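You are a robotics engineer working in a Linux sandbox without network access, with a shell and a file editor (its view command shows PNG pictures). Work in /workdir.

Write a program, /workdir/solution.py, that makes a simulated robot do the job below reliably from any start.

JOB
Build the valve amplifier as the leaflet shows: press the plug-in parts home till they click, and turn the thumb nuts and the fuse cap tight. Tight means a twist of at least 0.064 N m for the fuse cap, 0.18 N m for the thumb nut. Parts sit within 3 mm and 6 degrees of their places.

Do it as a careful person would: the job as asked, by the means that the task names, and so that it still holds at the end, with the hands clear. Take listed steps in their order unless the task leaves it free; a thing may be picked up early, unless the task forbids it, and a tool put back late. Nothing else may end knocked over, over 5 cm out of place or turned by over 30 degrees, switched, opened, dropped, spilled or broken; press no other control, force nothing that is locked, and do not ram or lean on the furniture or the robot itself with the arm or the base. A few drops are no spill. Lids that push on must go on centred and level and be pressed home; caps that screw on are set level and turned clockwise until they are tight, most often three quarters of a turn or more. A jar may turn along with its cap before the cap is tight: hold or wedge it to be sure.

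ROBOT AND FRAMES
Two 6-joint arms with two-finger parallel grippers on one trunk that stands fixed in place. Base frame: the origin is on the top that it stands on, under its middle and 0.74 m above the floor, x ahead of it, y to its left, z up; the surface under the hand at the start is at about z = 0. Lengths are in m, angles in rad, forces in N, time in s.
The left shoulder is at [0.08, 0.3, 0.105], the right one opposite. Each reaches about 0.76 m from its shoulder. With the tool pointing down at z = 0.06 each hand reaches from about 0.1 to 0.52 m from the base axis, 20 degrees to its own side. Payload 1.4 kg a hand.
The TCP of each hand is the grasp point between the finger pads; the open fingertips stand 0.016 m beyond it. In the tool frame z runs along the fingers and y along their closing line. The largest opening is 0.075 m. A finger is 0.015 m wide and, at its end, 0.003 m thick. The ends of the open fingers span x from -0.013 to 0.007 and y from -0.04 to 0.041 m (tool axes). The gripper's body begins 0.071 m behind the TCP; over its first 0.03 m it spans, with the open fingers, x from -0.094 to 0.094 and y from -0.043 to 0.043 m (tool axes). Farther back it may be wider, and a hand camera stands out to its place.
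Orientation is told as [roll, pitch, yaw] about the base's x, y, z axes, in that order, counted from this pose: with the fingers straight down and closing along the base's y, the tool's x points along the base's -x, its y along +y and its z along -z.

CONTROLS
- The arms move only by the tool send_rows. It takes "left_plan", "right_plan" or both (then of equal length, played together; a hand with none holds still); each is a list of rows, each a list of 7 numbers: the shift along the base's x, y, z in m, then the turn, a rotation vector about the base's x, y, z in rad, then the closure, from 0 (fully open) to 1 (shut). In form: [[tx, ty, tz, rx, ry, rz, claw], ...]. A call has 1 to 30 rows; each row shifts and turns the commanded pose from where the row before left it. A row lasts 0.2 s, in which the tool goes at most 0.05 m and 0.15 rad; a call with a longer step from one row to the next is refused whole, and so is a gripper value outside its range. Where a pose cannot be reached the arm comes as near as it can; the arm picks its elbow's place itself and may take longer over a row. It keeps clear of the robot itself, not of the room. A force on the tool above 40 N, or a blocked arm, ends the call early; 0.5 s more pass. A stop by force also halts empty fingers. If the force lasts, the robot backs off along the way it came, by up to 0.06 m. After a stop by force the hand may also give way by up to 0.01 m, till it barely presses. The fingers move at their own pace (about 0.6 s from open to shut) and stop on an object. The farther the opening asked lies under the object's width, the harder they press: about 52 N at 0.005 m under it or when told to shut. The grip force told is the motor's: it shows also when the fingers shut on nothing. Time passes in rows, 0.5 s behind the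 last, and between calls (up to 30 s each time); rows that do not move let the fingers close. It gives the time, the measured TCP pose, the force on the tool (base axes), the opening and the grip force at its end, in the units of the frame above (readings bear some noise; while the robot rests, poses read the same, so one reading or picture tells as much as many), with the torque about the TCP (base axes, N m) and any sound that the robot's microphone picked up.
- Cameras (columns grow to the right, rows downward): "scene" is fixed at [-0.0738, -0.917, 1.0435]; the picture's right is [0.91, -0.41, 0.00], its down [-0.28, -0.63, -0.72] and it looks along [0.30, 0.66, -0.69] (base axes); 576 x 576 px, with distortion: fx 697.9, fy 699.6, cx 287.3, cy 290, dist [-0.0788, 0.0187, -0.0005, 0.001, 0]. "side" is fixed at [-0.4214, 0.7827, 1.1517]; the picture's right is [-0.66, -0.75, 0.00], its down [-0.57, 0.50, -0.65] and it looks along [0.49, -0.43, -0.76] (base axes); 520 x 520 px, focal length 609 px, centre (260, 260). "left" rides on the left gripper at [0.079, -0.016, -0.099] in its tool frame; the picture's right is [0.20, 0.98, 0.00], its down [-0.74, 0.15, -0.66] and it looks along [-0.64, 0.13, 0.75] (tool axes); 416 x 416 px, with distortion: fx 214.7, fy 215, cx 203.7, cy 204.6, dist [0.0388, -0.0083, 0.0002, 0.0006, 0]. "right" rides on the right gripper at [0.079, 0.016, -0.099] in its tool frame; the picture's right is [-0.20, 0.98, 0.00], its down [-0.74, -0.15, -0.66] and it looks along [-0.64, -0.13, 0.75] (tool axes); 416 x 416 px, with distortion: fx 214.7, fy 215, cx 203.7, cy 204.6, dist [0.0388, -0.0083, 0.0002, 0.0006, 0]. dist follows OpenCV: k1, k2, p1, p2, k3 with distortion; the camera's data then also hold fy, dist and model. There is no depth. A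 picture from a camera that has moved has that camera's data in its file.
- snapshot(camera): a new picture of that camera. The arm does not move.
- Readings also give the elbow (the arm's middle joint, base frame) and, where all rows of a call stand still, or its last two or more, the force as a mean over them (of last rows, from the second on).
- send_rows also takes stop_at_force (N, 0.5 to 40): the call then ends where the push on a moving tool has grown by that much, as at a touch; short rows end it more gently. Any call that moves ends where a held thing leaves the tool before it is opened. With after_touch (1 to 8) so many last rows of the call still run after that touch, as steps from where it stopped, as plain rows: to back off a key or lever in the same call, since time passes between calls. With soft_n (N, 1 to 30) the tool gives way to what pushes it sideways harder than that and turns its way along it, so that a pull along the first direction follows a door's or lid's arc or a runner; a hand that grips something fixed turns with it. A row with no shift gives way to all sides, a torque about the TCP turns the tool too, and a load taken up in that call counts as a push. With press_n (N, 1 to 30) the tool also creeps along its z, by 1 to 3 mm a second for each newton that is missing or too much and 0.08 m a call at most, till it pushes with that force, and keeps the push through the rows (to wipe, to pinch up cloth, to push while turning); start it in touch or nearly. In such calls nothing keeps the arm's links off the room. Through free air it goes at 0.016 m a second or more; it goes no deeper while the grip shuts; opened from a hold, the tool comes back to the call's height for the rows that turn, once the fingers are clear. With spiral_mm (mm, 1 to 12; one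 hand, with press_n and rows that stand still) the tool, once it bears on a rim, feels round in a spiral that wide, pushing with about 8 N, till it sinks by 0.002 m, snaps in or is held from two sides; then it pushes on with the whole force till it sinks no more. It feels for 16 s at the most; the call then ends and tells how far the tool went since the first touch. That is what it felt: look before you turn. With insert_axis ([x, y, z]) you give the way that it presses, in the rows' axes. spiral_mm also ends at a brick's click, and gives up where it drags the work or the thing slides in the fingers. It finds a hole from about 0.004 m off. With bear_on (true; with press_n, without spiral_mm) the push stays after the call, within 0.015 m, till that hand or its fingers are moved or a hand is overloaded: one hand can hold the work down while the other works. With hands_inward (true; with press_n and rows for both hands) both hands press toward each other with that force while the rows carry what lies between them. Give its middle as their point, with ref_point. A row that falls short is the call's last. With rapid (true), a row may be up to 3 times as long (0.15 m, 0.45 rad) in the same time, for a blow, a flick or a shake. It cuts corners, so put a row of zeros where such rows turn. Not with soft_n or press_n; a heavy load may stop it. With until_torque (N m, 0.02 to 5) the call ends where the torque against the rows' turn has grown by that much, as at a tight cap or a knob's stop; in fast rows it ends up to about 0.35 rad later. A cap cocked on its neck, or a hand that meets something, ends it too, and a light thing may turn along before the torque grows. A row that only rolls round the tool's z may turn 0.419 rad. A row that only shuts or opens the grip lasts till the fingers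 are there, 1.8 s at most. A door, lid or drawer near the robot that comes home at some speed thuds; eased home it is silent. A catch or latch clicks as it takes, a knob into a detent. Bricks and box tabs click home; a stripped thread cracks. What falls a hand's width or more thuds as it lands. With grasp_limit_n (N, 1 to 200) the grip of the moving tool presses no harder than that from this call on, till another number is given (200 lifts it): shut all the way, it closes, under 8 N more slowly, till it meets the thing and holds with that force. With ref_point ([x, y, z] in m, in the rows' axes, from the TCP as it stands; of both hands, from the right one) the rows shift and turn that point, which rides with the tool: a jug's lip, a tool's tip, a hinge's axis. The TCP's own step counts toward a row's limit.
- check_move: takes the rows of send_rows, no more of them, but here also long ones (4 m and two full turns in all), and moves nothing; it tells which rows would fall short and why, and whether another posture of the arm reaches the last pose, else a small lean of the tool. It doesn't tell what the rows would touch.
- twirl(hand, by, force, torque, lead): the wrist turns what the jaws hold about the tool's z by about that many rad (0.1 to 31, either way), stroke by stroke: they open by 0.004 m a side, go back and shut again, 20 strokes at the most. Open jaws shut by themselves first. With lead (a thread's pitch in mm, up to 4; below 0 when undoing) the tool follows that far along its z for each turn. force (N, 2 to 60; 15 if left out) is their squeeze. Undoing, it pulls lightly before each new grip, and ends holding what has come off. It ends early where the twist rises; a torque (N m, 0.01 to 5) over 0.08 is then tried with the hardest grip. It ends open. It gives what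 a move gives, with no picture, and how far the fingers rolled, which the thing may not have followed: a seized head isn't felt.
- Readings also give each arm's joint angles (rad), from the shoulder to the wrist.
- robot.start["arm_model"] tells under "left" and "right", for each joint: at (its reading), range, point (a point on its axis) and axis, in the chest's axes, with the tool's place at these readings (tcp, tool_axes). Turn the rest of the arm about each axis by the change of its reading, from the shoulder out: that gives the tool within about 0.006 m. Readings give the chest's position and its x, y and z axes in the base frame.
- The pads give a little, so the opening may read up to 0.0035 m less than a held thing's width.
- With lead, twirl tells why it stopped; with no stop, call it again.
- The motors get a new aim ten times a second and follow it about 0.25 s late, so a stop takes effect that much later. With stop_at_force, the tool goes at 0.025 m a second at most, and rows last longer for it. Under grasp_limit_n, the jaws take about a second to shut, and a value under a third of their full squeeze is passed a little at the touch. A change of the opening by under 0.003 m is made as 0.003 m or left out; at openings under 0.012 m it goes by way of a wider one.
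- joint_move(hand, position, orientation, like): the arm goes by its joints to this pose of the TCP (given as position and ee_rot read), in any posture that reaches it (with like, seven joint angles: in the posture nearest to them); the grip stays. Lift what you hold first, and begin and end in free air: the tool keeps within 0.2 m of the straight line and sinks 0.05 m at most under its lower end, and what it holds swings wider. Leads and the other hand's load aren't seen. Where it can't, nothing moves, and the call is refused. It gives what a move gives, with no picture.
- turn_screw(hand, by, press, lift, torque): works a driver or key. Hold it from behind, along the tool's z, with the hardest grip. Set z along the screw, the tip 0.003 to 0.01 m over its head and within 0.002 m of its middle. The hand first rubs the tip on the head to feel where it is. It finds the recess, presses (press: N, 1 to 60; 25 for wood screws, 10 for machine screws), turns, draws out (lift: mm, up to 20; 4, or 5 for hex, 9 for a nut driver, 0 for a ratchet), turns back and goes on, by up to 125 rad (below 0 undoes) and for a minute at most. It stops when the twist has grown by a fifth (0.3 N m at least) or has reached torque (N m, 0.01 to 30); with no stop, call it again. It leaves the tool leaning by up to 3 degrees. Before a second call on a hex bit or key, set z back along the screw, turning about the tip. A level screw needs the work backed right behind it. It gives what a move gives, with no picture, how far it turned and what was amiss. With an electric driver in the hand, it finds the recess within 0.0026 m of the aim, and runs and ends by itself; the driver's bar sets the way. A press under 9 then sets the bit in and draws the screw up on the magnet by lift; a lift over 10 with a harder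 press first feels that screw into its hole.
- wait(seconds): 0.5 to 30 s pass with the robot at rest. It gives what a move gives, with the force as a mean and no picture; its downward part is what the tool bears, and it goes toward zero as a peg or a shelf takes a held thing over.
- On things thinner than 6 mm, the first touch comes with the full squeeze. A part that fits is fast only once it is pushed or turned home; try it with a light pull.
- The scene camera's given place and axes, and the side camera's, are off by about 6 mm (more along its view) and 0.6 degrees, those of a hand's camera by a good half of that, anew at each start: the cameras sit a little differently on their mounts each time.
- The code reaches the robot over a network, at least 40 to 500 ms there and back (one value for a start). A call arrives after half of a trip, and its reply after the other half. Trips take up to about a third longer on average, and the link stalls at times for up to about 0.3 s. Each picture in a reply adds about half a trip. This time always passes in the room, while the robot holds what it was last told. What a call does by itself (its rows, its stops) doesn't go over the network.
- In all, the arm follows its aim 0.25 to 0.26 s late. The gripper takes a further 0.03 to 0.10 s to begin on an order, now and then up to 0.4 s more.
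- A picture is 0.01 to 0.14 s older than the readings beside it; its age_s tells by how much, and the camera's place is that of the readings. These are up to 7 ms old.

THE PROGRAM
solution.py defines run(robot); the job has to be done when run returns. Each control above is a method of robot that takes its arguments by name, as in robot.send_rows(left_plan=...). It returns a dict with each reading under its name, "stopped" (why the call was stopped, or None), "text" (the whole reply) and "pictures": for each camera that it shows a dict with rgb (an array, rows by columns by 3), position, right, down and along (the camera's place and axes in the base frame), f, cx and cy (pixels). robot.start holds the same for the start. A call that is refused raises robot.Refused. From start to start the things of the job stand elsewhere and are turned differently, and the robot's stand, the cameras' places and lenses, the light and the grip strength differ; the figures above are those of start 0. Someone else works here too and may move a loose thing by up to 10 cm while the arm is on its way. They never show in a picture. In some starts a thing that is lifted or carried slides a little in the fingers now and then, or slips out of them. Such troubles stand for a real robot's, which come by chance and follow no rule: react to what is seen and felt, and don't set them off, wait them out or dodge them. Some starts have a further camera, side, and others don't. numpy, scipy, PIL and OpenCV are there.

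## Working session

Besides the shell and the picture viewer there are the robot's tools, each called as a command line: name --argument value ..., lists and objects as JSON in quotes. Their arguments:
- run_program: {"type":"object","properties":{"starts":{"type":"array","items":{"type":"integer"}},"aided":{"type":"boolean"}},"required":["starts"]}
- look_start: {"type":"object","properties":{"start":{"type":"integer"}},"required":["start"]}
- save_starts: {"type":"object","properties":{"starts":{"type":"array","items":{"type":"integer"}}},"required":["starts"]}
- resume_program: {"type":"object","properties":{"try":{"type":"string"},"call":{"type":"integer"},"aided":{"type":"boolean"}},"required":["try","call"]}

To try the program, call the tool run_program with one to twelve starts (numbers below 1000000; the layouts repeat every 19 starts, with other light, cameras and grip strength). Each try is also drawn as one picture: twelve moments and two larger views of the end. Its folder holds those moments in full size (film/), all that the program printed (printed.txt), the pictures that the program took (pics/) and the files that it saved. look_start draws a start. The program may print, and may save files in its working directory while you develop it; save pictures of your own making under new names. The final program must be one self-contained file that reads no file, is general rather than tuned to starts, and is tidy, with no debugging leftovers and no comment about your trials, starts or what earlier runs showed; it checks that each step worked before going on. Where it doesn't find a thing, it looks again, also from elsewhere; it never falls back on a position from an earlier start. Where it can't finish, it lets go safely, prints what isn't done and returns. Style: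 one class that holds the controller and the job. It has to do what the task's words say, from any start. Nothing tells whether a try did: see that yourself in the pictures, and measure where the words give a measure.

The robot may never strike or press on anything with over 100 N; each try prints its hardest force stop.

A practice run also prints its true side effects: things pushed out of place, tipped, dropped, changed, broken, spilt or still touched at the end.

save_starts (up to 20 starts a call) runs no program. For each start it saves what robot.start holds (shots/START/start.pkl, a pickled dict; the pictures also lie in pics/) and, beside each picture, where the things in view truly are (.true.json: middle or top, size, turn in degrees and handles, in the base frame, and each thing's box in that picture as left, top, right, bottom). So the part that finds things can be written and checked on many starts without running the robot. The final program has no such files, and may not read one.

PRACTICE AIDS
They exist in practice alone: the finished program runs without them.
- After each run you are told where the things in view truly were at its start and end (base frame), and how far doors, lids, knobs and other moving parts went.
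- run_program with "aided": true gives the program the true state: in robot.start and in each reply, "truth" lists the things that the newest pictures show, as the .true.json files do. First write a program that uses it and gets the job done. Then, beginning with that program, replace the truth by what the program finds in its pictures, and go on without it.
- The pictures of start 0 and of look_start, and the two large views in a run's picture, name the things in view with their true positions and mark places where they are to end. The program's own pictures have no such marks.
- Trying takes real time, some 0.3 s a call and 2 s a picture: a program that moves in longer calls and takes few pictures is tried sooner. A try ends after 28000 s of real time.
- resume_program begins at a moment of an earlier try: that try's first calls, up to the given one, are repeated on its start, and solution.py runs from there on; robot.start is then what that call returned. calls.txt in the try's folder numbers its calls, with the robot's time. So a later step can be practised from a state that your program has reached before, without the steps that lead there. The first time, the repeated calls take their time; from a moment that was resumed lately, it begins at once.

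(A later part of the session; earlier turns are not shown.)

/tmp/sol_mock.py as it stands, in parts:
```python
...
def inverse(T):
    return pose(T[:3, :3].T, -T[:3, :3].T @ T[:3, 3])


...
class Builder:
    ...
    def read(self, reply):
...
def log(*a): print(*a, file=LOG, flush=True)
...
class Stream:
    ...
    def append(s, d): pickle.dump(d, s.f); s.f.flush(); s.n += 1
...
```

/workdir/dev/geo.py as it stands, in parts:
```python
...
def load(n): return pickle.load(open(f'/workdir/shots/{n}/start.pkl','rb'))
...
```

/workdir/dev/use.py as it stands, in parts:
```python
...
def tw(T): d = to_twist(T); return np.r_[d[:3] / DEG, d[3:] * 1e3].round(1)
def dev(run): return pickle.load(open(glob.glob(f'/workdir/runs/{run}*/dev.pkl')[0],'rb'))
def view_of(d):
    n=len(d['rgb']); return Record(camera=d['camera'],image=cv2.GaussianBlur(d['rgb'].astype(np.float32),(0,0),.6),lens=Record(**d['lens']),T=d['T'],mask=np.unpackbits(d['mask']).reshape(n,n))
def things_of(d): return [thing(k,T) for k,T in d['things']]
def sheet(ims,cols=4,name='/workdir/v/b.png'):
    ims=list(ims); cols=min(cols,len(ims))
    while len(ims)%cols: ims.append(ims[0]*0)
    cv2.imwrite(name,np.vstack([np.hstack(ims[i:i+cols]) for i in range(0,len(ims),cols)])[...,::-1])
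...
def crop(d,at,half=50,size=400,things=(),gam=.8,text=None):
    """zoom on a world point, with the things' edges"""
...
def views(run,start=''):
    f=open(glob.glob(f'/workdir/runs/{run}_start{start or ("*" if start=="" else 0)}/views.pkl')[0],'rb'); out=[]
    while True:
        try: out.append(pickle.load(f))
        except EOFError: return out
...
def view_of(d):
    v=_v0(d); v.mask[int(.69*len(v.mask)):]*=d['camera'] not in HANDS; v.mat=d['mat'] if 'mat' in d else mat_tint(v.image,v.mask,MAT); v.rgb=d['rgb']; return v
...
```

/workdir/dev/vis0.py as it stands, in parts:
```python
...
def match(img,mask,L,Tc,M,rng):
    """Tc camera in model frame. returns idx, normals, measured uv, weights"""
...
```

View /workdir/v/b.png

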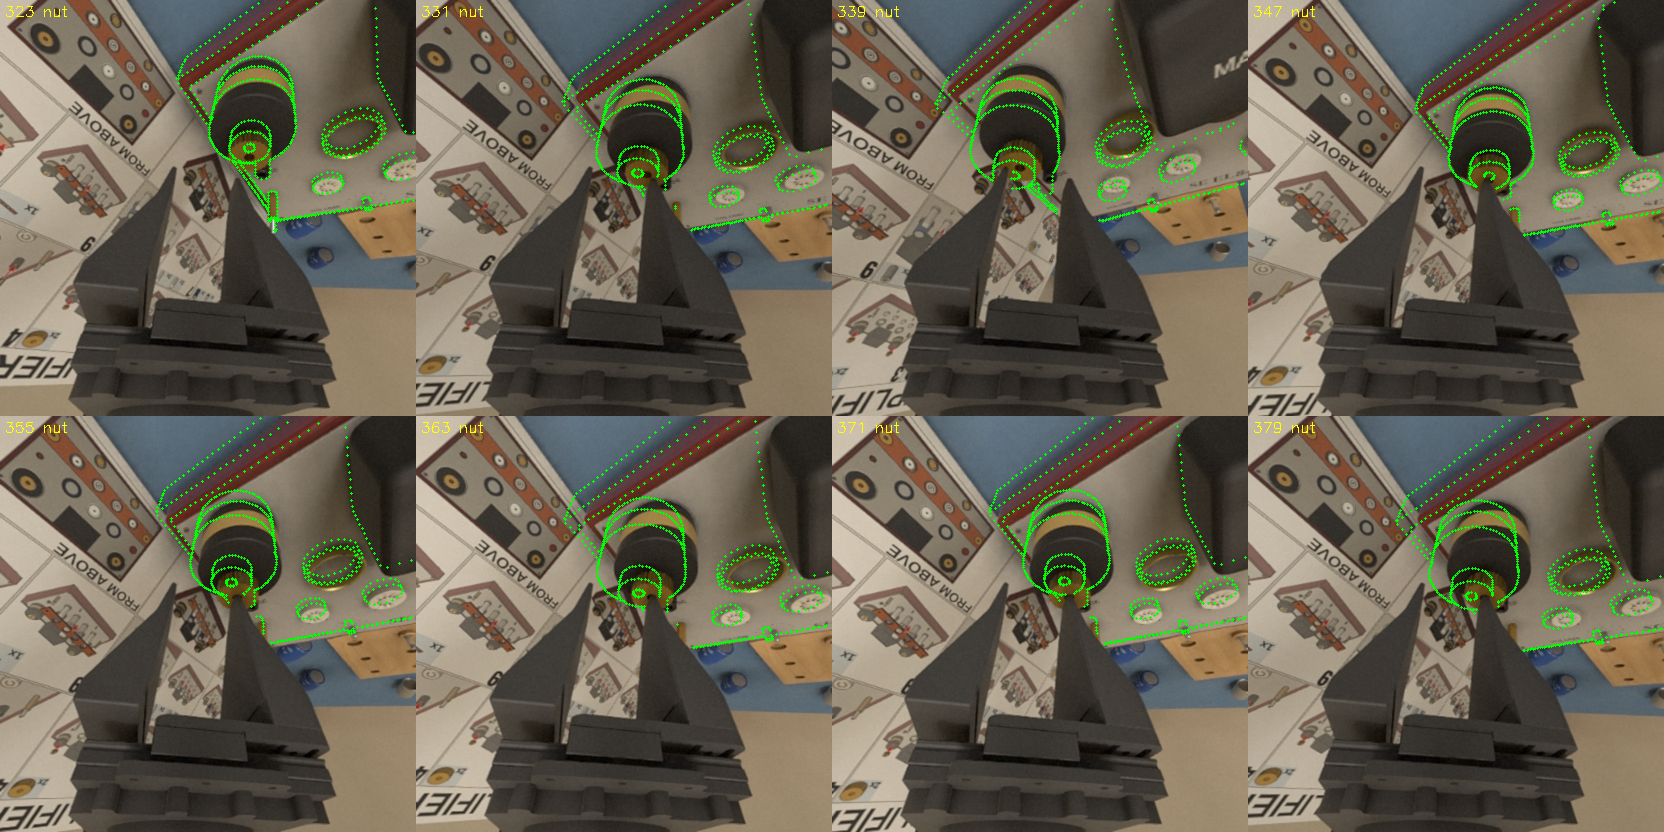

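```bash
cd /workdir && for s in 57 63 68 70; do echo "--- $s"; grep -n -B3 -A2 "misses the nut" runs/028_start$s/log.txt | cut -c1-200 | head -24; done
```

```text
--- 57
390-felt True n 1061 mid [ -1.   -0.3 102.4] TR None F [ 7.4 -2.3  9.2] M [-35.  -2.   2.] w 24.8 
391-   strokes left (90, array([  0., 165.,   0.,   0.,   0.,  19.]))
392-   sight left [-0.1  0.   0.1  0.1  0.6  0.6] 0.66 91
393:TROUBLE n 1072 the left hand misses the nut that it is to turn ['do_step', 'do_step', 'tighten']
394-===== nut 2 t 1975.9
395-   strokes left (90, array([  0., 165.,   0.,   0.,   0.,  19.]))
396-   sight left [-0.1 -0.1  0.  -0.2  0.4  0.2] 0.05 93
397:TROUBLE n 1081 the left hand misses the nut that it is to turn ['do_step', 'do_step', 'tighten']
398-===== nut 2 t 1985.8
399-   strokes left (90, array([  0., 165.,   0.,   0.,   0.,  19.]))
400-   sight left [-0.  -0.   0.  -0.1  0.2  0.2] 0.01 91
401:TROUBLE n 1090 the left hand misses the nut that it is to turn ['do_step', 'do_step', 'tighten']
402-===== nut 2 t 1994.9
403-   strokes left (90, array([  0., 165.,   0.,   0.,   0.,  19.]))
404-   sight left [-0.1 -0.   0.  -0.1  0.3  0.2] 0.03 91
405:TROUBLE n 1099 the left hand misses the nut that it is to turn ['do_step', 'do_step', 'tighten']
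406-===== nut 2 t 2004.3
407-   strokes left (90, array([  0., 165.,   0.,   0.,   0.,  19.]))
--- 63
106-   strokes right (180, array([  0., 165.,   0.,   0.,   0.,  19.]))
107-   sight right [-0.2  0.5 -0.2  0.3  1.3  0.9] 0.63 354
108-   TEXT n 336 send_rows ['stopped in row 1 (right hand): the force on the tool passed its limit at 48 N (the readings are from after the stop); the commanded pose is now the measured one']
109:TROUBLE n 337 the right hand misses the nut that it is to turn ['do_step', 'do_step', 'tighten']
110-===== nut 1 t 635.7
111-   strokes right (180, array([  0., 165.,   0.,   0.,   0.,  19.]))
--- 68
93-felt True n 298 mid [ -0.6  -0.2 107.1] TR None F [6.2 4.5 6.7] M [-1. 22.  5.] w 24.5 
94-   strokes right (160, array([  0., 165.,   0.,   0.,   0.,  19.]))
95-   sight right [ 0.   0.4 -0.1 -0.3  1.   1.2] 0.68 302
96:TROUBLE n 308 the right hand misses the nut that it is to turn ['do_step', 'do_step', 'tighten']
97-===== nut 1 t 574.0
98-   strokes right (160, array([  0., 165.,   0.,   0.,   0.,  19.]))
99-   sight right [-0.1  0.1  0.2  0.3 -0.4  0.1] 0.66 302
100-   TEXT n 315 send_rows ['stopped in row 1 (right hand): the force on the tool passed its limit at 57 N (the readings are from after the stop); the commanded pose is now the measured one']
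101:TROUBLE n 316 the right hand misses the nut that it is to turn ['do_step', 'do_step', 'tighten']
102-===== nut 1 t 583.5
103-   strokes right (160, array([  0., 165.,   0.,   0.,   0.,  19.]))
--- 70
102-   strokes right (170, array([  0., 165.,   0.,   0.,   0.,  19.]))
103-   sight right [-0.1  0.4  0.  -0.4  0.6  0.1] 0.61 333
104-   TEXT n 329 send_rows ['stopped in row 1 (right hand): the force on the tool passed its limit at 48 N (the readings are from after the stop); the commanded pose is now the measured one']
105:TROUBLE n 330 the right hand misses the nut that it is to turn ['do_step', 'do_step', 'tighten']
106-===== nut 1 t 641.8
107-   strokes right (165, array([  0., 165.,   0.,   0.,   0.,  19.]))
```

```bash
cd /workdir && awk '/===== capacitor 0/,/no room/' runs/028_start58/log.txt | cut -c1-520 | head -60
```

```text
===== capacitor 0 t 1093.9
CHECKPOINT capacitor0 call 562
   fits capacitor {'left': (0, np.float64(0.6)), 'right': (5, np.float64(3.4))}
   route capacitor ('left', np.float64(3.9))
   ends capacitor 1.2482274740035446
   route capacitor ('left', np.float64(4.2))
   ends capacitor 1.556182535205106
   route capacitor ('left', np.float64(4.2))
   locate capacitor (np.float64(0.78), np.float64(1.0))
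   pick fit capacitor [-0.   0.   9.1 -0.6  2.5 -0. ] 0.56 107
   in hand capacitor [-0.1 -0.2 -0.2  0.2  0.7 -0.5] 0.73 49
   in hand capacitor [-0.3  0.8 -0.5 -1.   0.4 -0.3] 1.00 49
   in hand capacitor [ 0.3 -0.3  0.1 -0.4  0.1  1.5] 0.46 130
   bring capacitor 1.3
   sight right [ 0.1  0.  -0.2 -0.9 -1.1 -0.4] 0.64 414
   in hand capacitor [ 0.4 -1.5  0.2  0.8  0.   0.2] 0.54 125
   sight right [-0.1  0.1  0.1 -0.   1.  -0.7] 0.63 378
   in hand capacitor [-0.2  1.1 -0.1  1.5  0.7  0.1] 0.54 127
set down n 601 mid [ 1.5 -1.4 88.9] TR None F [-8.9 -7.1 -2.4] M [ 6.  3. -6.] w 33.5 
[2.0N -2.2 0.3 -2.3]stuck n 603 mid [-0.   0.2 88.1] TR None F [7.  4.1 7.7] M [-25. -12.   0.] w 33.5 
[2.0N 3.7 5.6 -2.1]stuck n 605 mid [ 1.8 -1.4 88.5] TR None F [-9.1 -7.8 -1.7] M [-5. -5.  6.] w 33.5 
[2.0N 2.1 -3.5 -1.8]stuck n 607 mid [ 1.7  1.4 88.6] TR None F [-8.  -5.9 -3. ] M [ 3. -8.  2.] w 33.5 
felt False n 607 mid [ 1.7  1.4 88.6] TR None F [-8.  -5.9 -3. ] M [ 3. -8.  2.] w 33.5 
   bring capacitor 1.3
   sight right [-0.1  0.1  0.   0.5 -0.4  1. ] 0.65 421
   in hand capacitor [ 0.5 -1.6  0.2  0.5  0.1  0.4] 0.50 126
   sight right [ 0.1 -0.  -0.1 -0.2  0.3 -0.9] 0.65 370
   in hand capacitor [-0.   1.  -0.1  1.2  0.7  0.3] 0.58 129
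set down n 618 mid [ 0.2 -2.  88.5] TR None F [6.5 5.4 6.8] M [-19.   9.  -4.] w 33.5 
[2.0N -2.7 -0.2 -2.3]stuck n 620 mid [ 0.7 -0.9 88.3] TR None F [3.8 2.2 3.7] M [-13.  -3.   0.] w 33.5 
[2.0N 6.3 6.9 -1.9]stuck n 622 mid [ 0.8 -0.4 88.6] TR None F [-8.6 -8.4 -3.4] M [-7.  2.  7.] w 33.5 
[2.0N 5.0 -5.1 -1.9]stuck n 624 mid [ 3.6 -0.6 89. ] TR None F [9.  5.4 6.6] M [-27.  -9.   5.] w 33.5 
felt False n 624 mid [ 3.6 -0.6 89. ] TR None F [9.  5.4 6.6] M [-27.  -9.   5.] w 33.5 
   bring capacitor 1.3
   sight right [-0.  -0.1 -0.1 -0.3 -0.9  0.7] 0.62 417
   in hand capacitor [ 0.5 -1.6  0.2  0.5  0.2  0.5] 0.49 127
   sight right [ 0.   0.1  0.1 -0.1  1.  -0.6] 0.66 375
   in hand capacitor [-0.3  0.3 -0.2  0.9  0.8  0.5] 0.49 130
set down n 637 mid [ 0.5 -2.2 87.8] TR None F [8.4 6.1 7.1] M [-24.   0. -10.] w 33.5 
[2.0N -2.7 -0.5 -2.0]stuck n 639 mid [ 0.6  0.2 87.7] TR None F [7.2 2.8 7.7] M [-33.  -4.   9.] w 33.5 
[2.0N 3.3 4.6 -1.4][2.0N -1.6 5.8 -1.8]stuck n 642 mid [-1.2  0.4 87.5] TR None F [ 2.7 -0.2  4.7] M [-18.  -2.   6.] w 33.5 
[2.0N 2.3 -4.0 -1.8]stuck n 644 mid [-0.9  1.4 88. ] TR None F [-4.1 -5.4 -1.5] M [-5. -3.  4.] w 33.5 
felt False n 644 mid [-0.9  1.4 88. ] TR None F [-4.1 -5.4 -1.5] M [-5. -3.  4.] w 33.5 
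TROUBLE n 646 the capacitor does not go into its place ['do_step', 'do_step', 'insert']
   spot capacitor (inf, 299)
TROUBLE n 647 no room on the mat for the capacitor ['recover', 'free_hands', 'set_down']
```

```bash
cd /workdir && for s in 57 59 60 61 62 63 64 66 68 70; do echo "--- $s"; awk '/===== capacitor 0/,/===== input valve 0/' runs/028_start$s/log.txt | grep "set down\|felt\|stuck\|TROUBLE" | sed 's/TR None.*//' | cut -c1-330 ; done
```

```text
--- 57
set down n 620 mid [ 0.2  0.  79.8] 
felt True n 622 mid [-0.1  1.1 79. ] 
set down n 663 mid [-2.6 -2.8 87.1] 
[2.0N -3.4 -2.4 -1.5][2.0N -7.2 -0.8 -1.3][4.0N 1.3 -3.5 -0.9][2.5N -6.0 -3.0 -1.8]stuck n 668 mid [ 0.5 -0.3 85.8] 
[2.0N 2.8 4.6 -2.5]felt True n 671 mid [-0.8  1.3 81.8] 
--- 59
set down n 623 mid [-1.5  1.2 88.2] 
[2.0N 8.4 -0.6 -2.7]felt True n 629 mid [ 4.2 -0.4 78.7] 
set down n 682 mid [-1.8  2.  87.6] 
[2.0N 4.4 -0.9 -0.5][2.0N -2.7 0.9 -1.0][1.5N 3.4 -0.2 -1.4][2.1N -2.5 -0.2 -0.8][1.5N 3.9 0.3 -1.0][2.4N -2.8 0.7 -1.1][1.4N 3.9 1.6 -1.8]felt True n 694 mid [ 2.  -0.7 78.2] 
--- 60
set down n 636 mid [-0.8  0.7 77.4] 
felt True n 638 mid [ 0.2  1.1 76.5] 
set down n 690 mid [-5.   2.7 85.8] 
[2.0N 2.4 0.1 -1.1][2.0N -2.8 0.9 -4.1]felt True n 696 mid [ 0.9  0.  77.1] 
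--- 61
set down n 634 mid [ 1.1 -2.2 88.8] 
[2.0N 5.3 -1.7 -1.2][2.0N -0.1 2.2 -1.4][1.2N 4.1 -1.0 -1.8]felt True n 642 mid [-2.9  2.8 79.9] 
set down n 697 mid [-2.6  1.7 85.1] 
[2.0N 2.3 -0.6 -1.0][2.0N -2.8 -0.2 -2.6]felt True n 703 mid [ 0.9  0.2 76.8] 
--- 62
set down n 628 mid [ 3.2 -1.  87.1] 
[2.0N -1.7 0.7 -0.3][2.0N -5.8 0.4 -0.0][3.4N 4.8 -1.1 -2.1]felt True n 636 mid [-2.5  1.3 78.1] 
TROUBLE n 651 the capacitor is not where it was ['do_step', 'do_step', 'fetch', 'relay', 'pick_up']
set down n 706 mid [-1.3  1.1 79.6] 
felt True n 708 mid [-0.   1.  78.3] 
--- 63
TROUBLE n 616 the right hand missed the capacitor ['do_step', 'do_step', 'fetch', 'hand_over', 'close_on']
set down n 652 mid [ 1.8  0.1 88.7] 
[2.0N -0.3 0.3 0.3][2.0N -9.8 0.4 0.4][3.0N 4.4 -0.3 -1.0][0.0N -1.7 -1.3 -0.3][2.7N 5.1 1.0 -0.9][0.5N -6.7 -0.7 0.4][2.1N 2.4 3.3 0.5][0.0N -6.6 1.4 0.5][2.4N 3.7 -2.8 -1.4][0.0N -1.0 -1.5 -1.0][2.4N 4.9 -1.7 -1.5][0.9N -2.3 -1.0 -0.1][2.2N 4.6 1.6 -0.9][1.5N -2.3 -0.5 -1.0][2.1N 4.0 2.0 -0.8][2.3N -6.9 -1.2 0.3]felt False n 6
set down n 679 mid [ 2.4  2.5 88. ] 
[2.0N 2.4 2.1 0.4][2.0N -2.9 -0.4 -0.8][2.2N 4.5 -0.1 -2.2]felt True n 686 mid [-1.8 -1.  80.2] 
set down n 731 mid [-1.  -2.6 86.5] 
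[2.0N 4.4 -0.1 -2.4]felt True n 737 mid [ 2.8  3.  78.2] 
--- 64
set down n 600 mid [ 0.2  2.  77.9] 
felt True n 603 mid [-0.2  2.1 75.6] 
set down n 642 mid [-2.4  1.8 87.8] 
[2.0N 5.5 -2.3 -0.1][2.0N -1.1 -1.0 -0.8][1.2N 4.9 0.3 -2.8]felt True n 649 mid [ 2.5 -1.7 79.5] 
--- 66
set down n 625 mid [ 2.7 -2.5 88.5] 
[2.0N 2.8 0.6 -0.9][2.0N -5.2 0.9 -0.8][2.1N 5.0 -1.2 -2.2]stuck n 630 mid [-2.7  2.9 84.9] 
[2.0N 2.4 -2.9 -0.8][2.0N -1.5 -3.0 -0.7][2.8N 3.3 -3.7 -1.1][3.0N -2.3 -3.0 -2.7]felt True n 637 mid [-3.8  3.3 79.3] 
set down n 697 mid [ 0.2  2.5 80.5] 
felt True n 700 mid [ 1.   1.8 77.9] 
--- 68
set down n 604 mid [ 1.9  1.6 88.4] 
[2.0N 5.8 0.8 -0.2][2.0N -9.7 -0.1 0.3][1.2N 3.3 1.8 0.1][0.0N -0.5 -0.6 -1.1][1.2N 4.6 0.6 -0.4][0.9N -1.6 0.1 -0.8][0.8N 3.9 0.5 -1.3][1.5N -4.9 -1.1 -0.5][0.9N 4.3 -0.1 -1.1][1.2N -2.0 -0.5 -0.6][0.8N 3.0 -1.9 -1.6]stuck n 617 mid [-2.1  0.1 85.8] 
[2.0N 1.6 -1.5 -0.5][2.0N -2.9 -1.2 -1.4][2.5N 1.9 -2.2 -0.8][2.3N -3.4 -2.5 -0.6][3.0N 2.0 -1.8 -1.4][2.3N -3.1 -1.2 -1.6][3.6N 2.4 -1.1 -1.6]felt True n 627 mid [-1.3  0.2 80.8] 
set down n 671 mid [-0.1 -3.6 87.4] 
[2.0N -1.7 -2.2 -0.2][2.0N -5.4 -0.8 -0.2][3.6N 5.0 -0.7 -0.5][2.1N -1.7 -2.1 -2.3]felt True n 680 mid [ 1.3  1.8 78.6] 
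--- 70
set down n 651 mid [ 1.8 -1.3 89.1] 
[2.0N 0.1 0.8 -0.0][2.0N -3.8 1.7 -0.3][2.9N 1.8 1.1 -0.7][1.8N -2.9 0.6 -1.2][3.5N 6.0 -0.3 -1.9]felt True n 662 mid [-4.   0.3 79.7] 
set down n 707 mid [ 0.3 -4.3 86. ] 
[2.0N -2.3 -2.4 0.1][2.0N -5.8 -1.8 -0.3][3.7N 3.1 -0.2 -0.1][2.5N -3.5 -1.0 -3.1]felt True n 716 mid [-0.1  0.8 76.8] 
```

```bash
cd /workdir && cat > /tmp/a.py <<'E'
exec(open('/workdir/dev/use.py').read())
V=[d for d in views('028',58) if 575<d['n']<650]
ims=[]
for d in V[-8:]:
    v=view_of(d); T=things_of(d); ch=[t for t in T if t.kind=='chassis'][0]
    ims.append(crop(d,(208,170),110,416,[t for t in T if t.kind in('chassis','capacitor')] if len(ims)%2 else []))
    print(d['n'],d['camera'],tw(inverse(ch.T)@d['arms']['right']['tool']),d['arms']['right']['width'],d['arms']['right']['motor'].round(2).tolist(), d['arms']['right']['grip'] is not None and tw(d['arms']['right']['grip']))
sheet(ims)
E
python3 /tmp/a.py
```

```text
581 left [  40.4  130.9  -16.6  -58.1 -531.4  290.4] 0.04 [-0.52, -0.38, 1.59, 1.15, 0.01, 0.02] [109.1 109.5  31.  -24.7   0.   40.2]
589 right [ -52.6  108.6   58.7  130.1 -134.3  145.4] 0.0335 [0.36, 0.27, 1.83, 0.07, 0.89, -0.11] [106.1 120.2  22.7 -19.3   0.   38.1]
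592 right [ -92.  -129.9  -20.4   60.5   11.6  121.1] 0.0335 [0.74, 0.8, 0.85, 1.32, 0.42, 1.95] [106.  120.1  23.3 -19.9  -0.1  39.5]
594 right [ -92.3 -129.   -20.9   61.9   11.7  107.4] 0.0335 [0.74, 0.79, 0.93, 1.25, 0.44, 1.96] [105.3 119.5  24.5 -19.3  -0.3  37.8]
611 right [ -92.9 -130.7  -18.6   61.7   11.1  117.3] 0.0335 [0.74, 0.82, 0.81, 1.36, 0.4, 1.95] [106.8 120.8  21.5 -17.2   0.8  38.6]
613 right [ -91.7 -128.6  -20.6   61.8   12.8  107.9] 0.0335 [0.73, 0.8, 0.92, 1.26, 0.45, 1.95] [105.3 119.5  24.6 -19.6  -0.2  38. ]
628 right [ -93.1 -130.3  -18.7   61.9   11.9  117.5] 0.0335 [0.75, 0.83, 0.8, 1.36, 0.41, 1.95] [106.7 120.8  21.8 -17.6   0.8  38.8]
630 right [ -91.7 -128.5  -21.3   61.6   12.3  108.2] 0.0335 [0.73, 0.78, 0.94, 1.24, 0.45, 1.95] [105.2 119.4  24.7 -19.7  -0.1  38. ]
```

View /workdir/v/b.png

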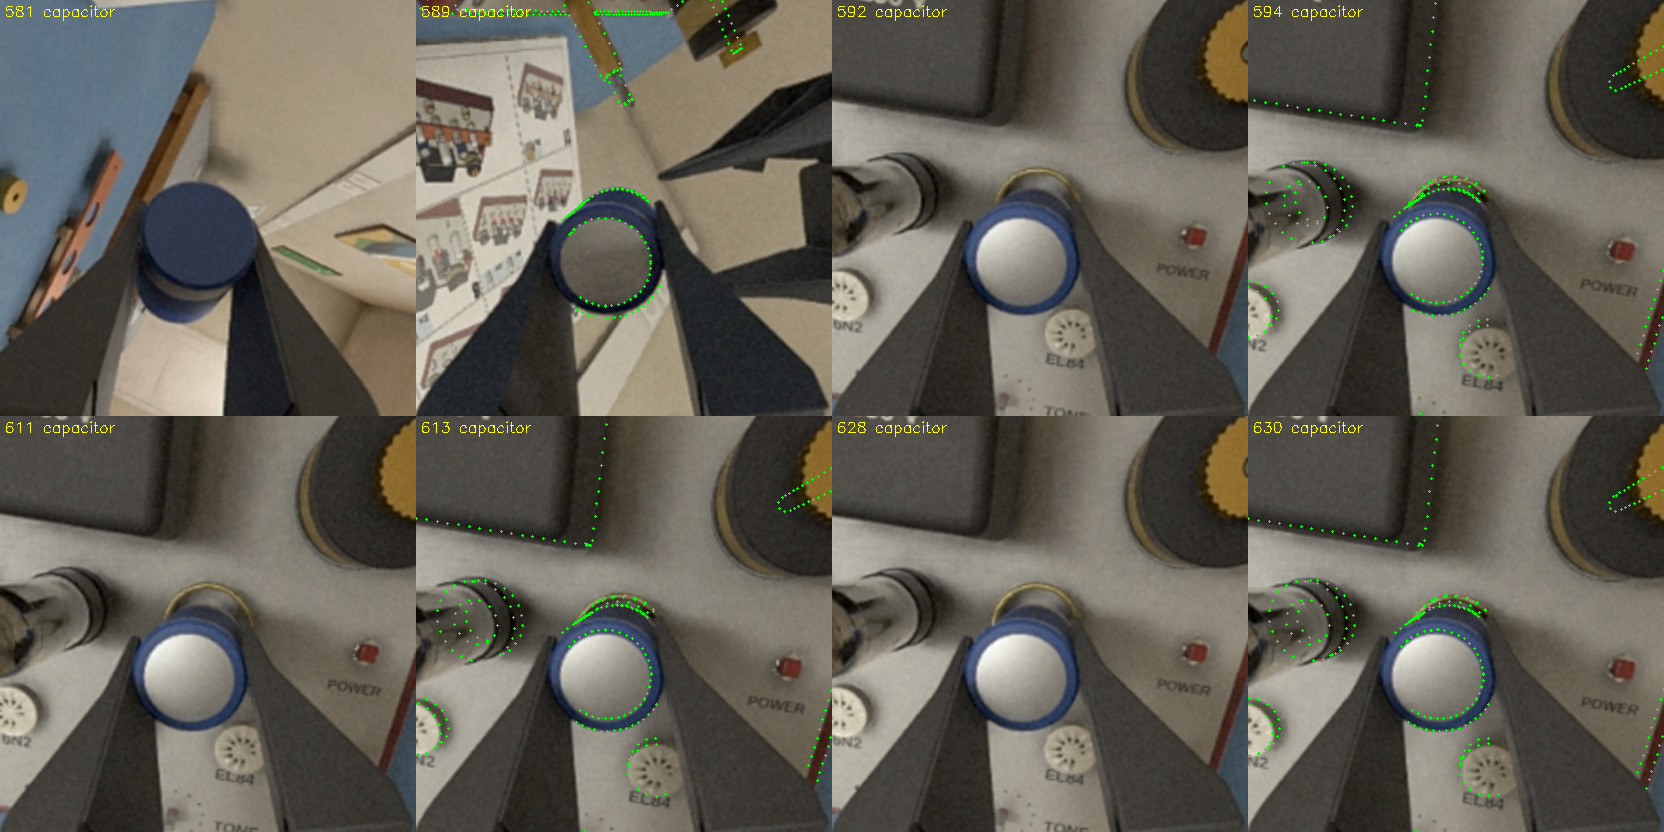

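```bash
cd /workdir && cat > dev/ins.py <<'E'
import re,sys,glob,collections
R=collections.defaultdict(list)
for f in sorted(glob.glob(f'/workdir/runs/{sys.argv[1]}_*/log.txt')):
    s=f.split('start')[1].split('/')[0]
    for blk in open(f).read().split('===== ')[1:]:
        kind=re.match(r'([a-z ]+) \d',blk).group(1)
        if 'set down' not in blk: continue
        out=''
        for part in blk.split('set down')[1:]:
            n=len(re.findall(r'\[\d\.\dN',part)); st=part.count('stuck'); p=re.findall(r'press (\d+)',part)
            out+=('|' if out else '')+str(n)+'s'*st+('F' if 'felt False' in part else '')+(('p'+p[-1]) if p else '')
        R[kind].append(out+('H' if 'clicked' in blk else ''))
for k,v in R.items(): print(k,' '.join(v))
E
python3 dev/ins.py 028
```

```text
transformer 1 0 0 0 0 0 0 0 0 0 0 0 0 1 0 0 1 2 3 1s 0 0 0 1
nut 0 0 0 0 2 4ss 3 2 0 16F|6 0 1 0 6 0 4 1 0 2 1 1 2 0 0 2 0 3 0 0 4 0 2s 1 0 3 2
fuse 5 0 4 0 4 5 3 4 6 2 0
fuse cap 0 4 1 0 2 3 4 4 1 4 4
rectifier 0p17 0p17 0p17 0p17 0p17 2 0p17 0p22 0p17 1p22 1p17
capacitor 0p17 5sp17 3sssF|3sssF|4sssF 1p17 7p22 0p17 2p12 3p22 2p12 3p22 0p17 16F|3p22 1p21H 0 3p26 7sp26 0p27H 18sp22 4p17 5p26 4p17
input valve 1p22 16Fp17 1p17 16Fp17 16Fp17 16Fp22 2p22 16Fp22 2p22 2p22 16Fp22 1p22 4 2 1p22 16Fp17 16Fp17 1 3p22
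output valve 1p17 2p17 1p17 16Fp22 2p17 4p17 16Fp22 2p22 2p22 2p17 2p26 0 0 1p17 2p22 16Fp22 16Fp26|16Fp26|16Fp22
can 0p17 0p22 0p17 0 0p17 0 0 0p17 0p17 0p17 0 0 0p22 0 0p22
guard 0 3ss 0 3s 23sF|10 0 6
knob 5sp17 0p17 0p22 1 1sp17 0 1p17 5p17 0p17 0p22 1p17 0p17
```

```bash
cd /workdir && for s in 57 59 60 62 63 64 66 70; do echo "--- $s"; awk '/===== input valve 0/,/===== can 0/' runs/028_start$s/log.txt | grep "set down\|felt\|stuck\|press" | sed 's/TR None.*//; s/ mid//; s/  */ /g; s/\[[0-9]\.[0-9]N /[/g; s/ n [0-9]*//' | tr '\n' ' ' | sed 's/set down/\nSD/g' | grep "False" | cut -c1-700 ; done
```

```text
--- 57
SD [ 1. 3.2 85.3]  [0.9 0.2 -0.4][-4.0 0.9 -0.0][1.4 -0.4 -0.9][-3.8 -1.6 -0.3][1.4 2.2 -0.5][-3.8 -0.5 0.1][1.7 3.1 -0.5][-3.8 -1.9 -0.3][2.4 1.6 -0.7][-3.3 -2.6 -0.3][3.1 0.3 -0.4][-4.2 -0.9 -0.2][2.7 4.2 -0.5][-4.3 0.0 -0.4][2.9 4.9 -0.5][-3.0 -3.8 -0.1]felt False [-1.8 4.6 85.2]  press 12 [ 0.5 0.9 84.5]  press 17 [ 0.9 0.3 82.6]  
--- 59
SD [ 0.7 0.8 81.9]  [1.2 -0.5 0.5][-3.6 1.1 0.4][1.5 -1.2 0.5][-3.6 -1.0 0.2][2.1 0.9 0.3][-3.7 0.4 0.6][2.4 1.8 0.7][-4.0 -1.1 0.4][2.8 -0.1 0.4][-3.6 -1.9 0.3][3.0 -0.8 0.8][-4.1 0.0 0.2][3.3 1.5 0.6][-4.4 1.2 0.0][3.7 1.8 0.9][-4.1 -2.6 0.3]felt False [-0.5 5.1 82.1]  press 12 [ 1.6 1.2 82.3]  press 17 [ 0.8 1.7 81. ]  
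SD [ 1.1 2.2 91.9]  [1.0 -0.7 0.4][-3.7 0.6 0.3][1.4 -0.9 0.5][-3.7 -0.7 0.5][1.9 1.4 0.2][-3.8 1.3 0.3][2.2 1.2 0.2][-4.0 -0.3 0.3][2.8 -1.2 0.2][-4.0 -1.2 0.1][3.2 -1.6 0.0][-4.2 0.3 0.1][3.1 1.9 0.2][-4.5 0.8 0.5][3.4 1.8 0.3][-4.1 -2.9 0.2]felt False [-1.9 5. 92.1]  press 12 [ 1.4 1.8 92.1]  press 17 [ 1.2 1.5 91.5]  press 22 [ 0.8 1.9 90.8]  
--- 60
SD [-1.3 2.6 78. ]  [1.5 -1.0 -0.7][-3.6 2.3 -0.6][1.9 -0.5 -1.0][-3.5 0.6 -0.6][2.1 -0.5 -0.7][-3.8 2.0 -0.3][2.1 1.0 -0.9][-4.1 1.3 -0.0][3.0 -0.7 -1.0][-3.7 -0.8 -0.3][3.0 -1.5 -1.0][-4.2 0.8 -0.5][3.1 0.9 -1.1][-4.6 3.0 -0.3][3.6 1.5 -0.8][-3.4 -2.5 -0.5]felt False [-4.5 0.7 77.5]  press 12 [-0.7 0.7 76.8]  press 17 [-0.1 0.4 74.8]  
SD [ 1.9 -0.5 80.7]  [0.7 0.3 0.3][-4.4 0.8 0.3][1.7 0.0 0.5][-4.4 0.2 0.4][2.5 0.3 0.5][-4.4 1.3 0.1][2.3 0.9 0.5][-4.6 0.7 0.1][2.4 0.0 0.7][-4.5 0.0 -0.0][3.1 -0.4 0.8][-4.8 0.5 -0.1][3.9 0.5 0.6][-5.1 1.3 0.1][3.7 1.2 0.6][-5.0 -0.5 -0.1]felt False [ 5.2 0.4 80.7]  press 12 [ 1.7 0.1 81. ]  press 17 [ 2.7 -0.2 80.3]  press 22 [ 1.9 -0.5 78.9]  
--- 62
--- 63
SD [ 2.4 1.2 79.7]  [0.8 1.0 0.1][-4.6 0.9 0.1][1.4 0.6 0.4][-4.1 0.8 0.0][1.9 1.2 0.6][-4.3 1.3 0.0][2.7 1.9 0.6][-4.7 1.0 0.1][2.1 0.7 0.9][-4.7 0.6 0.1][2.7 -0.6 0.6][-5.1 0.8 0.2][3.6 1.7 0.6][-4.7 1.7 -0.1][3.9 2.2 0.6][-5.3 0.4 0.2]felt False [ 3.7 4.1 79.9]  press 12 [ 1.4 0.9 79.8]  press 17 [ 2. 1. 78.8]  press 22 [ 1.7 1.3 78.2]  
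--- 64
--- 66
SD [-1.5 0.9 78.8]  [0.7 -0.9 0.3][-4.2 -0.3 0.0][1.6 -1.0 0.1][-4.3 -1.3 0.1][1.9 -0.5 0.2][-4.5 -0.7 -0.0][2.0 0.3 0.1][-4.7 -0.8 -0.2][2.7 -0.7 0.5][-4.4 -1.9 -0.0][2.9 -1.2 0.3][-4.9 -1.5 -0.0][2.8 0.1 0.5][-5.1 -0.3 0.2][3.0 0.9 0.1][-4.5 -2.4 0.1]felt False [-5. 2. 78.9]  press 12 [-1.2 1.1 78.9]  press 17 [-2.8 1.6 77.4]  
--- 70
SD [ 0.7 1.8 93. ]  [2.2 0.3 0.3][-2.9 1.7 0.4][2.1 -0.5 0.5][-3.2 -0.5 0.6][2.1 2.2 0.4][-3.2 0.9 0.7][2.6 2.6 0.5][-3.5 -0.9 0.3][3.2 1.2 0.2][-3.1 -1.4 0.3][3.4 -0.2 0.2][-4.0 0.5 0.4][4.3 2.8 0.0][-3.6 1.3 0.4][6.0 3.2 0.3][-3.5 -2.0 0.5]felt False [-2.5 3.6 93.5]  press 12 [ 1.4 0.9 93.2]  press 17 [ 1.8 1.1 92.9]  press 22 [ 1.1 0.6 91.6]  
SD [ 1. 0.9 94.5]  [3.8 -0.1 0.4][-0.6 1.6 0.6][3.9 -1.1 0.6][-1.4 -0.3 0.3][4.1 1.4 0.4][-1.5 1.8 0.3][4.1 1.8 0.2][-2.0 -1.0 0.0][4.3 0.4 0.2][-2.4 -1.3 0.1][4.1 -0.6 0.1][-5.3 -0.1 -0.1][2.0 2.2 0.1][-6.3 1.5 -0.2][1.1 2.6 0.2][-5.3 -3.6 0.1]felt False [-6.3 1.3 94.6]  press 12 [-1.4 1. 94.4]  press 17 [-1.1 1.5 93.3]  press 22 [-1.3 1.8 93. ]  press 26 [-0.6 1.3 92. ]  
SD [-2.3 1.2 94.2]  [0.7 0.5 -0.1][-3.8 0.3 -0.3][1.3 -1.1 -0.0][-3.9 -0.9 0.1][1.6 0.7 -0.1][-3.8 1.6 -0.2][1.6 1.7 0.1][-3.9 -0.3 -0.4][2.6 -1.1 -0.2][-3.9 -1.4 -0.5][3.0 -1.1 -0.3][-4.3 -0.3 -0.3][3.2 2.1 -0.3][-4.5 0.4 -0.6][2.9 3.1 -0.5][-4.2 -3.0 -0.3]felt False [-5.5 0.8 93.8]  press 12 [-1.1 1.1 93.3]  press 17 [-1.2 0.9 92.6]  press 22 [-1.6 0.4 92.2]  press 26 [-0.9 -0.2 91.2]  
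SD [-2.1 1.4 94.4]  [0.4 0.7 -0.1][-3.9 -0.1 -0.3][1.3 -1.2 -0.2][-3.7 -0.4 -0.1][1.4 0.7 0.3][-4.1 1.0 0.0][1.8 1.9 -0.4][-3.7 -1.3 -0.4][2.4 0.2 -0.2][-3.9 -2.6 -0.2][2.8 0.1 -0.3][-4.5 -1.4 -0.1][3.1 2.3 -0.1][-4.7 -0.1 -0.3][2.9 2.8 -0.4][-4.1 -3.5 -0.3]felt False [-5.7 0.6 94.1]  press 12 [-1.2 1. 94. ]  press 17 [-2.1 0.8 93.2]  press 22 [-1.4 0.1 92.3]  
```

```bash
cd /workdir && cat > dev/prs.py <<'E'
import re,sys,glob,collections
for f in sorted(glob.glob(f'/workdir/runs/{sys.argv[1]}_*/log.txt')):
    s=f.split('start')[1].split('/')[0]; out=''
    for blk in open(f).read().split('===== ')[1:]:
        kind=re.match(r'([a-z ]+) \d',blk).group(1)
        P=re.findall(r'press (\d+) n \d+ (mid|z).*?F \[(.*?)\](.*)',blk)
        if P: out+=' '+kind[:3]+':'+','.join(('h' if p[1]=='z' else '')+'%d'%float(p[2].split()[2])+('*' if 'snap' in p[3] or 'True' in p[3] else '') for p in P)
    print(s,out)
E
python3 dev/prs.py 028; sed -n '219,226p;238,244p' runs/028_start64/log.txt | cut -c1-260; for s in 62 64; do grep -B12 -A3 "clicked" runs/028_start$s/log.txt | grep "felt\|press" | cut -c1-200; done
```

```text
57  rec:11,16* cap:9,13* cap:5,11* inp:6,15,18* inp:8,16* out:8,20* out:10,12* can:11,13* can:5,13,18* kno:8,14* kno:15,19*
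58  rec:13,15*
59  rec:9,15* cap:12,17* cap:5,12,18* inp:7,15* inp:8,14* out:13,16* out:5,15,19* can:11,19* kno:6,15,16*
60  rec:8,16* cap:10,16* cap:6* inp:6,13* inp:8,14,20* out:7,17* out:10,14* can:9,14* kno:9,13*
61  rec:9,11* cap:7,11,13* cap:13* inp:10,17,18* inp:10,15,18* out:7,16,16*
62  cap:8,16,18* cap:9,19* inp:7,12,14* inp:7,15,16* out:9,16,18* out:5,11,16* can:11,12* kno:12,14* kno:8,14*
63  rec:8,17* cap:5,11,19* cap:4,10,11,16,h15,h20* inp:8,17,14* inp:11,15,20* out:12,16* out:7,13,17,19* can:9,15*
64  rec:7,11,16* cap:6,10,18,20* can:11,15* kno:5,13* kno:8,15,15*
66  rec:5,10* cap:7,14,18,20* cap:9,14,20,24,h9,h19,h24* inp:6,16,20* inp:12,17* out:5,14* out:9,16,18* can:10,16,19* kno:9,14* kno:10,20*
67 
68  rec:5,8,17* cap:3,13,19* cap:9,13* inp:9,14*
70  rec:6,14* cap:13,19,21,25* cap:12,14* inp:7,15,17* out:7,13,19* out:10,14,19,24,6,17,22,24,10,10,20* can:5,15,16*
   route input valve ('left', np.float64(0.9))
   ends input valve 1.7977882204996327
   route input valve ('left', np.float64(0.9))
   locate input valve (np.float64(1.71), np.float64(1.0))
   pick fit input valve [-0.  -0.  -0.9 -0.4  1.5  0.1] 0.45 85
   TEXT n 670 send_rows ['stopped in row 1 (left hand): the force on the tool passed its limit at 50 N (the readings are from after the stop); the commanded pose is now the measured one']
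TROUBLE n 670 the left hand missed the input valve ['do_step', 'do_step', 'fetch', 'pick_up', 'close_on']
  blob [212.  177.8] 836 ('input valve', 1186, np.float64(1.68), 0)
   sight right [-0.  -0.1 -0.1  0.5 -0.2 -0.1] 0.66 410
   in hand input valve [ 0.1 -0.  -0.   0.6 -0.3  0.2] 0.22 51
   sight right [ 0.   0.1 -0.1  0.6 -0.   0.2] 0.70 376
   in hand input valve [0.  0.3 0.  0.6 0.  0. ] 0.33 48
   TEXT n 723 send_rows ['stopped in row 3 (right hand): the force on the tool passed its limit at 41 N (the readings are from after the stop); the commanded pose is now the measured one']
set down n 723 mid [ 0.  -3.1 90.5] TR None F [ 1.  -0.9 16.1] M [-18. -15.   0.] w 19.9 ['stops so far: 2, the hardest at 50 N', 'stopped in row 3 (right hand): the force on the tool passed its limit at 41 N (the readings are from after the stop); the command
[2.0N 5.4 -0.6 -0.1][2.0N 2.6 1.8 -0.4][1.7N 7.0 -0.2 -0.9][4.0N -5.4 0.5 -4.0]felt True n 731 mid [ 0.7 -1.7 81.1] TR None F [ 6.2 -3.7 31.4] M [-14.   2.  -7.] w 19.9 ['stops so far: 2, the hardest at 50 N']
```

```bash
cd /workdir && sed -n '226,275p' runs/028_start64/log.txt | cut -c1-230; sed -n '662,671p;716,733p' runs/028_start64/calls_log.txt | cut -c1-150; cat > /tmp/a.py <<'E'
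exec(open('/workdir/dev/use.py').read())
L=pickle.load(open('/workdir/runs/028_start64/dev.pkl','rb'))['lags']
for l in L:
    if 662<l['n']<672 or 716<l['n']<733: print(l['n'],l['done'],(l['err']*1e3).round(),l['F'],l['m1'].round(2).tolist(),l['kw'])
E
python3 /tmp/a.py
```

```text
  blob [212.  177.8] 836 ('input valve', 1186, np.float64(1.68), 0)
===== input valve 0 t 1401.9
   fits input valve {'left': (0, np.float64(inf)), 'right': (0, np.float64(0.5))}
   route input valve ('left', np.float64(0.9))
   ends input valve 1.2349234824537338
   route input valve ('left', np.float64(0.9))
   locate input valve (np.float64(1.57), np.float64(1.0))
   pick fit input valve [ 0.   0.  -2.8 -0.  -1.9  0.1] 0.48 87
   in hand input valve [0.  0.7 0.  0.1 0.3 0.2] 0.35 52
   in hand input valve [0.1 0.3 0.1 0.3 0.3 0.1] 0.50 52
   in hand input valve [ 0.1  0.2 -0.   0.8 -0.3  0.2] 0.32 53
   bring input valve 0.6
   sight right [-0.  -0.1 -0.1  0.5 -0.2 -0.1] 0.66 410
   in hand input valve [ 0.1 -0.  -0.   0.6 -0.3  0.2] 0.22 51
   sight right [ 0.   0.1 -0.1  0.6 -0.   0.2] 0.70 376
   in hand input valve [0.  0.3 0.  0.6 0.  0. ] 0.33 48
   TEXT n 723 send_rows ['stopped in row 3 (right hand): the force on the tool passed its limit at 41 N (the readings are from after the stop); the commanded pose is now the measured one']
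set down n 723 mid [ 0.  -3.1 90.5] TR None F [ 1.  -0.9 16.1] M [-18. -15.   0.] w 19.9 ['stops so far: 2, the hardest at 50 N', 'stopped in row 3 (right hand): the force on the tool passed its limit at 41 N (the readings are fro
[2.0N 5.4 -0.6 -0.1][2.0N 2.6 1.8 -0.4][1.7N 7.0 -0.2 -0.9][4.0N -5.4 0.5 -4.0]felt True n 731 mid [ 0.7 -1.7 81.1] TR None F [ 6.2 -3.7 31.4] M [-14.   2.  -7.] w 19.9 ['stops so far: 2, the hardest at 50 N']
    (array([ 29.4, -44.5,  80. ]), 0, -68.0, [0.053, 0.107])
===== input valve 1 t 1495.7
CHECKPOINT inputvalve1 call 735
   fits input valve {'left': (0, np.float64(inf)), 'right': (0, np.float64(0.4))}
   route input valve (None, inf)
   ends input valve 3.0067488079035463
   route input valve (None, inf)
   relay input valve ('right', np.float64(0.6))
   locate input valve (np.float64(1.79), np.float64(1.0))
   pick fit input valve [ 0.   0.   3.8 -2.3  0.9  0.1] 0.43 84
   in hand input valve [ 0.   0.1  0.2  0.2 -1.  -0.1] 0.37 65
   spot input valve (np.float64(0.8), 2)
   route input valve ('left', np.float64(0.8))
   locate input valve (np.float64(1.39), np.float64(1.0))
   pick fit input valve [-0.   0.  -4.3 -0.9 -0.8  0.2] 0.45 86
   in hand input valve [-0.1 -0.1 -0.2 -1.5  0.7 -1.1] 0.39 49
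   in hand input valve [ 0.   0.   0.1  0.2  0.4 -0. ] 0.37 49
   in hand input valve [ 0.1  0.1 -0.   2.7 -0.1  1.1] 0.47 59
   bring input valve 0.4
   sight right [-0.1  0.1  0.   0.2 -0.6 -0.4] 0.71 421
   in hand input valve [ 0.1  0.6 -0.   2.4 -0.2  0.8] 0.43 60
   sight right [ 0.   0.   0.  -0.1 -0.2 -0. ] 0.68 410
   in hand input valve [ 0.1 -0.  -0.   2.2 -0.2  1. ] 0.37 60
set down n 783 mid [ 0.6 -2.2 87.3] TR None F [ 4.2  4.6 34.7] M [ 2.  0. -6.] w 19.9 ['stops so far: 2, the hardest at 50 N']
[2.0N 3.4 0.4 0.4][2.0N -9.9 -0.1 -2.6]felt True n 789 mid [ 0.1 -0.4 79.2] TR None F [ 3.7  4.4 34.9] M [ 17. -18.  -8.] w 19.9 ['stops so far: 2, the hardest at 50 N']
    (array([-28.7, -45.6,  80. ]), 0, 58.0, [0.053, 0.107])
===== output valve 0 t 1599.8
CHECKPOINT outputvalve0 call 793
   fits output valve {'left': (0, np.float64(inf)), 'right': (1, np.float64(1.0))}
   route output valve ('left', np.float64(1.6))
   ends output valve 0.9588922109975773
662 t=1357.8 send_rows {'right_plan': 17} None []
663 t=None snapshot {'camera': 'right'} None 
664 t=1362.0 send_rows {'right_plan': 15} None []
665 t=1366.4 send_rows {'left_plan': 18} None []
666 t=None snapshot {'camera': 'left'} None 
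667 t=1369.7 send_rows {'left_plan': 4, 'stop_at_force': 25} None []
668 t=1371.0 send_rows {'left_plan': 2} None []
669 t=1372.2 send_rows {'left_plan': 2} None []
670 t=1373.3 send_rows {'left_plan': 1, 'grasp_limit_n': 200} stopped in row 1 (left hand): the force on the tool passed its limit at 50 N (the readin
671 t=1375.0 wait {'seconds': 1} None ['stops so far: 1, the hardest at 50 N']
716 t=None snapshot {'camera': 'right'} None 
717 t=1469.5 send_rows {'right_plan': 2} None ['stops so far: 1, the hardest at 50 N']
718 t=1470.6 send_rows {'right_plan': 2} None ['stops so far: 1, the hardest at 50 N']
719 t=1471.8 send_rows {'right_plan': 2} None ['stops so far: 1, the hardest at 50 N']
720 t=1472.9 send_rows {'right_plan': 2} None ['stops so far: 1, the hardest at 50 N']
721 t=1474.3 send_rows {'right_plan': 3} None ['stops so far: 1, the hardest at 50 N']
722 t=1475.8 send_rows {'right_plan': 4} None ['stops so far: 1, the hardest at 50 N']
723 t=1477.2 send_rows {'right_plan': 3} stopped in row 3 (right hand): the force on the tool passed its limit at 41 N (the readings are from after th
724 t=1479.1 send_rows {'right_plan': 6} None ['stops so far: 2, the hardest at 50 N']
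725 t=1481.1 send_rows {'right_plan': 6} None ['stops so far: 2, the hardest at 50 N']
726 t=1483.0 send_rows {'right_plan': 6} None ['stops so far: 2, the hardest at 50 N']
727 t=1485.4 send_rows {'right_plan': 8} None ['stops so far: 2, the hardest at 50 N']
728 t=1488.3 send_rows {'right_plan': 11} None ['heard: snap', 'stops so far: 2, the hardest at 50 N']
729 t=1489.7 send_rows {'right_plan': 3} None ['stops so far: 2, the hardest at 50 N']
730 t=1490.8 send_rows {'right_plan': 2} None ['stops so far: 2, the hardest at 50 N']
731 t=1492.0 send_rows {'right_plan': 2} None ['stops so far: 2, the hardest at 50 N']
732 t=1493.2 send_rows {'right_plan': 2} None ['stops so far: 2, the hardest at 50 N']
733 t=1494.3 send_rows {'right_plan': 1} None ['stops so far: 2, the hardest at 50 N']
664 True [ 4. -3.  2.  9.  0.  1.] [ 0.8  1.1 -3.8] [-0.51, -0.35, 1.55, 1.21, -0.0, -0.02] {'rest': 0}
665 True [ 17.  15.  -9.   7. -19.  27.] [2.5 1.  2.6] [-0.36, -0.62, 2.54, 0.93, -0.44, 0.97] {'rest': 2}
667 True [-17.   4.   7. -36.   1.  -9.] [-1.1  6.1 17. ] [-0.47, -0.53, 2.65, 0.69, -0.42, 0.85] {'rest': 1, 'stop_at_force': 25}
668 True [  4.   1.   7. -28. -23.  16.] [-8.7 10.7 29.8] [-0.5, -0.52, 2.65, 0.69, -0.39, 0.83] {'rest': 1}
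669 True [  1.   2.  -1. -25. -17.  12.] [-7.2 10.2 34.1] [-0.49, -0.52, 2.66, 0.68, -0.4, 0.83] {'rest': 1}
717 True [  3.   7.   3. -24.  -4.   2.] [ 3.1 -3.2 26.6] [-0.07, -0.14, 2.05, 1.29, 0.0, 0.67] {'pace': 0.4, 'rest': 1}
718 True [ -1.   2.   4. -23.  -0.   3.] [-1.7 -5.6 30.9] [-0.06, -0.14, 2.04, 1.29, -0.0, 0.67] {'rest': 1}
719 True [ -2.   2.   2. -21.  -1.   3.] [ 0.8 -3.1 35.2] [-0.06, -0.14, 2.05, 1.29, 0.0, 0.67] {'rest': 1}
720 True [ -3.  -0.  -0. -18.  -0.   2.] [-1.6 -2.5 34.5] [-0.06, -0.14, 2.05, 1.29, -0.0, 0.67] {'rest': 1}
721 True [ -2.   3.  -6. -22. -12.   1.] [-3.9 -1.8 34.9] [-0.07, -0.13, 2.05, 1.28, 0.01, 0.65] {'pace': 0.3, 'rest': 1}
722 True [  3.  -4.   0. -26. -14.   3.] [-3.7 -0.6 36.9] [-0.08, -0.12, 2.05, 1.28, 0.01, 0.65] {'pace': 0.15, 'rest': 1, 'touch': True}
723 False [  3.   5.  11. -38. -17.   3.] [ 1.  -0.9 16.1] [-0.08, -0.13, 2.04, 1.29, 0.02, 0.65] {'pace': 0.15, 'rest': 1, 'touch': True}
724 True [  3.   5.   2. -50.   4.  14.] [ 1.4 -6.2 23.1] [-0.05, -0.15, 2.06, 1.27, 0.01, 0.67] {'pace': 0.2, 'rest': 1, 'touch': True}
725 True [  1.   2.  -1. -89. -78.  -4.] [-2.2  3.4 22.2] [-0.08, -0.12, 2.04, 1.29, 0.02, 0.65] {'pace': 0.2, 'rest': 1, 'touch': True}
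726 True [ -1.   4.  -1. -42.   3.  12.] [ 2.7 -6.2 24.5] [-0.05, -0.15, 2.06, 1.27, 0.0, 0.67] {'pace': 0.2, 'rest': 1, 'touch': True}
727 True [   0.  -11.   -2. -123.  -62.    7.] [-5.3  5.2  5.9] [-0.07, -0.1, 2.04, 1.26, -0.01, 0.65] {'pace': 0.2, 'rest': 1, 'touch': True}
728 True [ 1. -1.  3. -1.  3.  9.] [ 1.  -0.9 13.8] [-0.06, -0.13, 2.07, 1.25, -0.0, 0.65] {'pace': 0.15, 'rest': 1, 'touch': True}
729 True [ 0. -3.  2. -6.  3.  9.] [ 2.5 -2.8 23.3] [-0.06, -0.13, 2.07, 1.24, -0.0, 0.65] {'pace': 0.15, 'rest': 1, 'touch': True}
730 True [  2.  -3.   6. -11.   2.   9.] [ 4.9 -2.6 26.7] [-0.06, -0.13, 2.08, 1.24, -0.0, 0.65] {'pace': 0.15, 'rest': 1, 'touch': True}
731 True [  2.  -1.  10. -17.   0.   9.] [ 6.2 -3.7 31.4] [-0.06, -0.13, 2.08, 1.24, 0.0, 0.65] {'pace': 0.15, 'rest': 1, 'touch': True}
732 True [ 1. -3. 11. -6. -2.  3.] [ 0.6 -0.3 20.1] [-0.07, -0.13, 2.07, 1.24, 0.0, 0.65] {'pace': 0.3}
```

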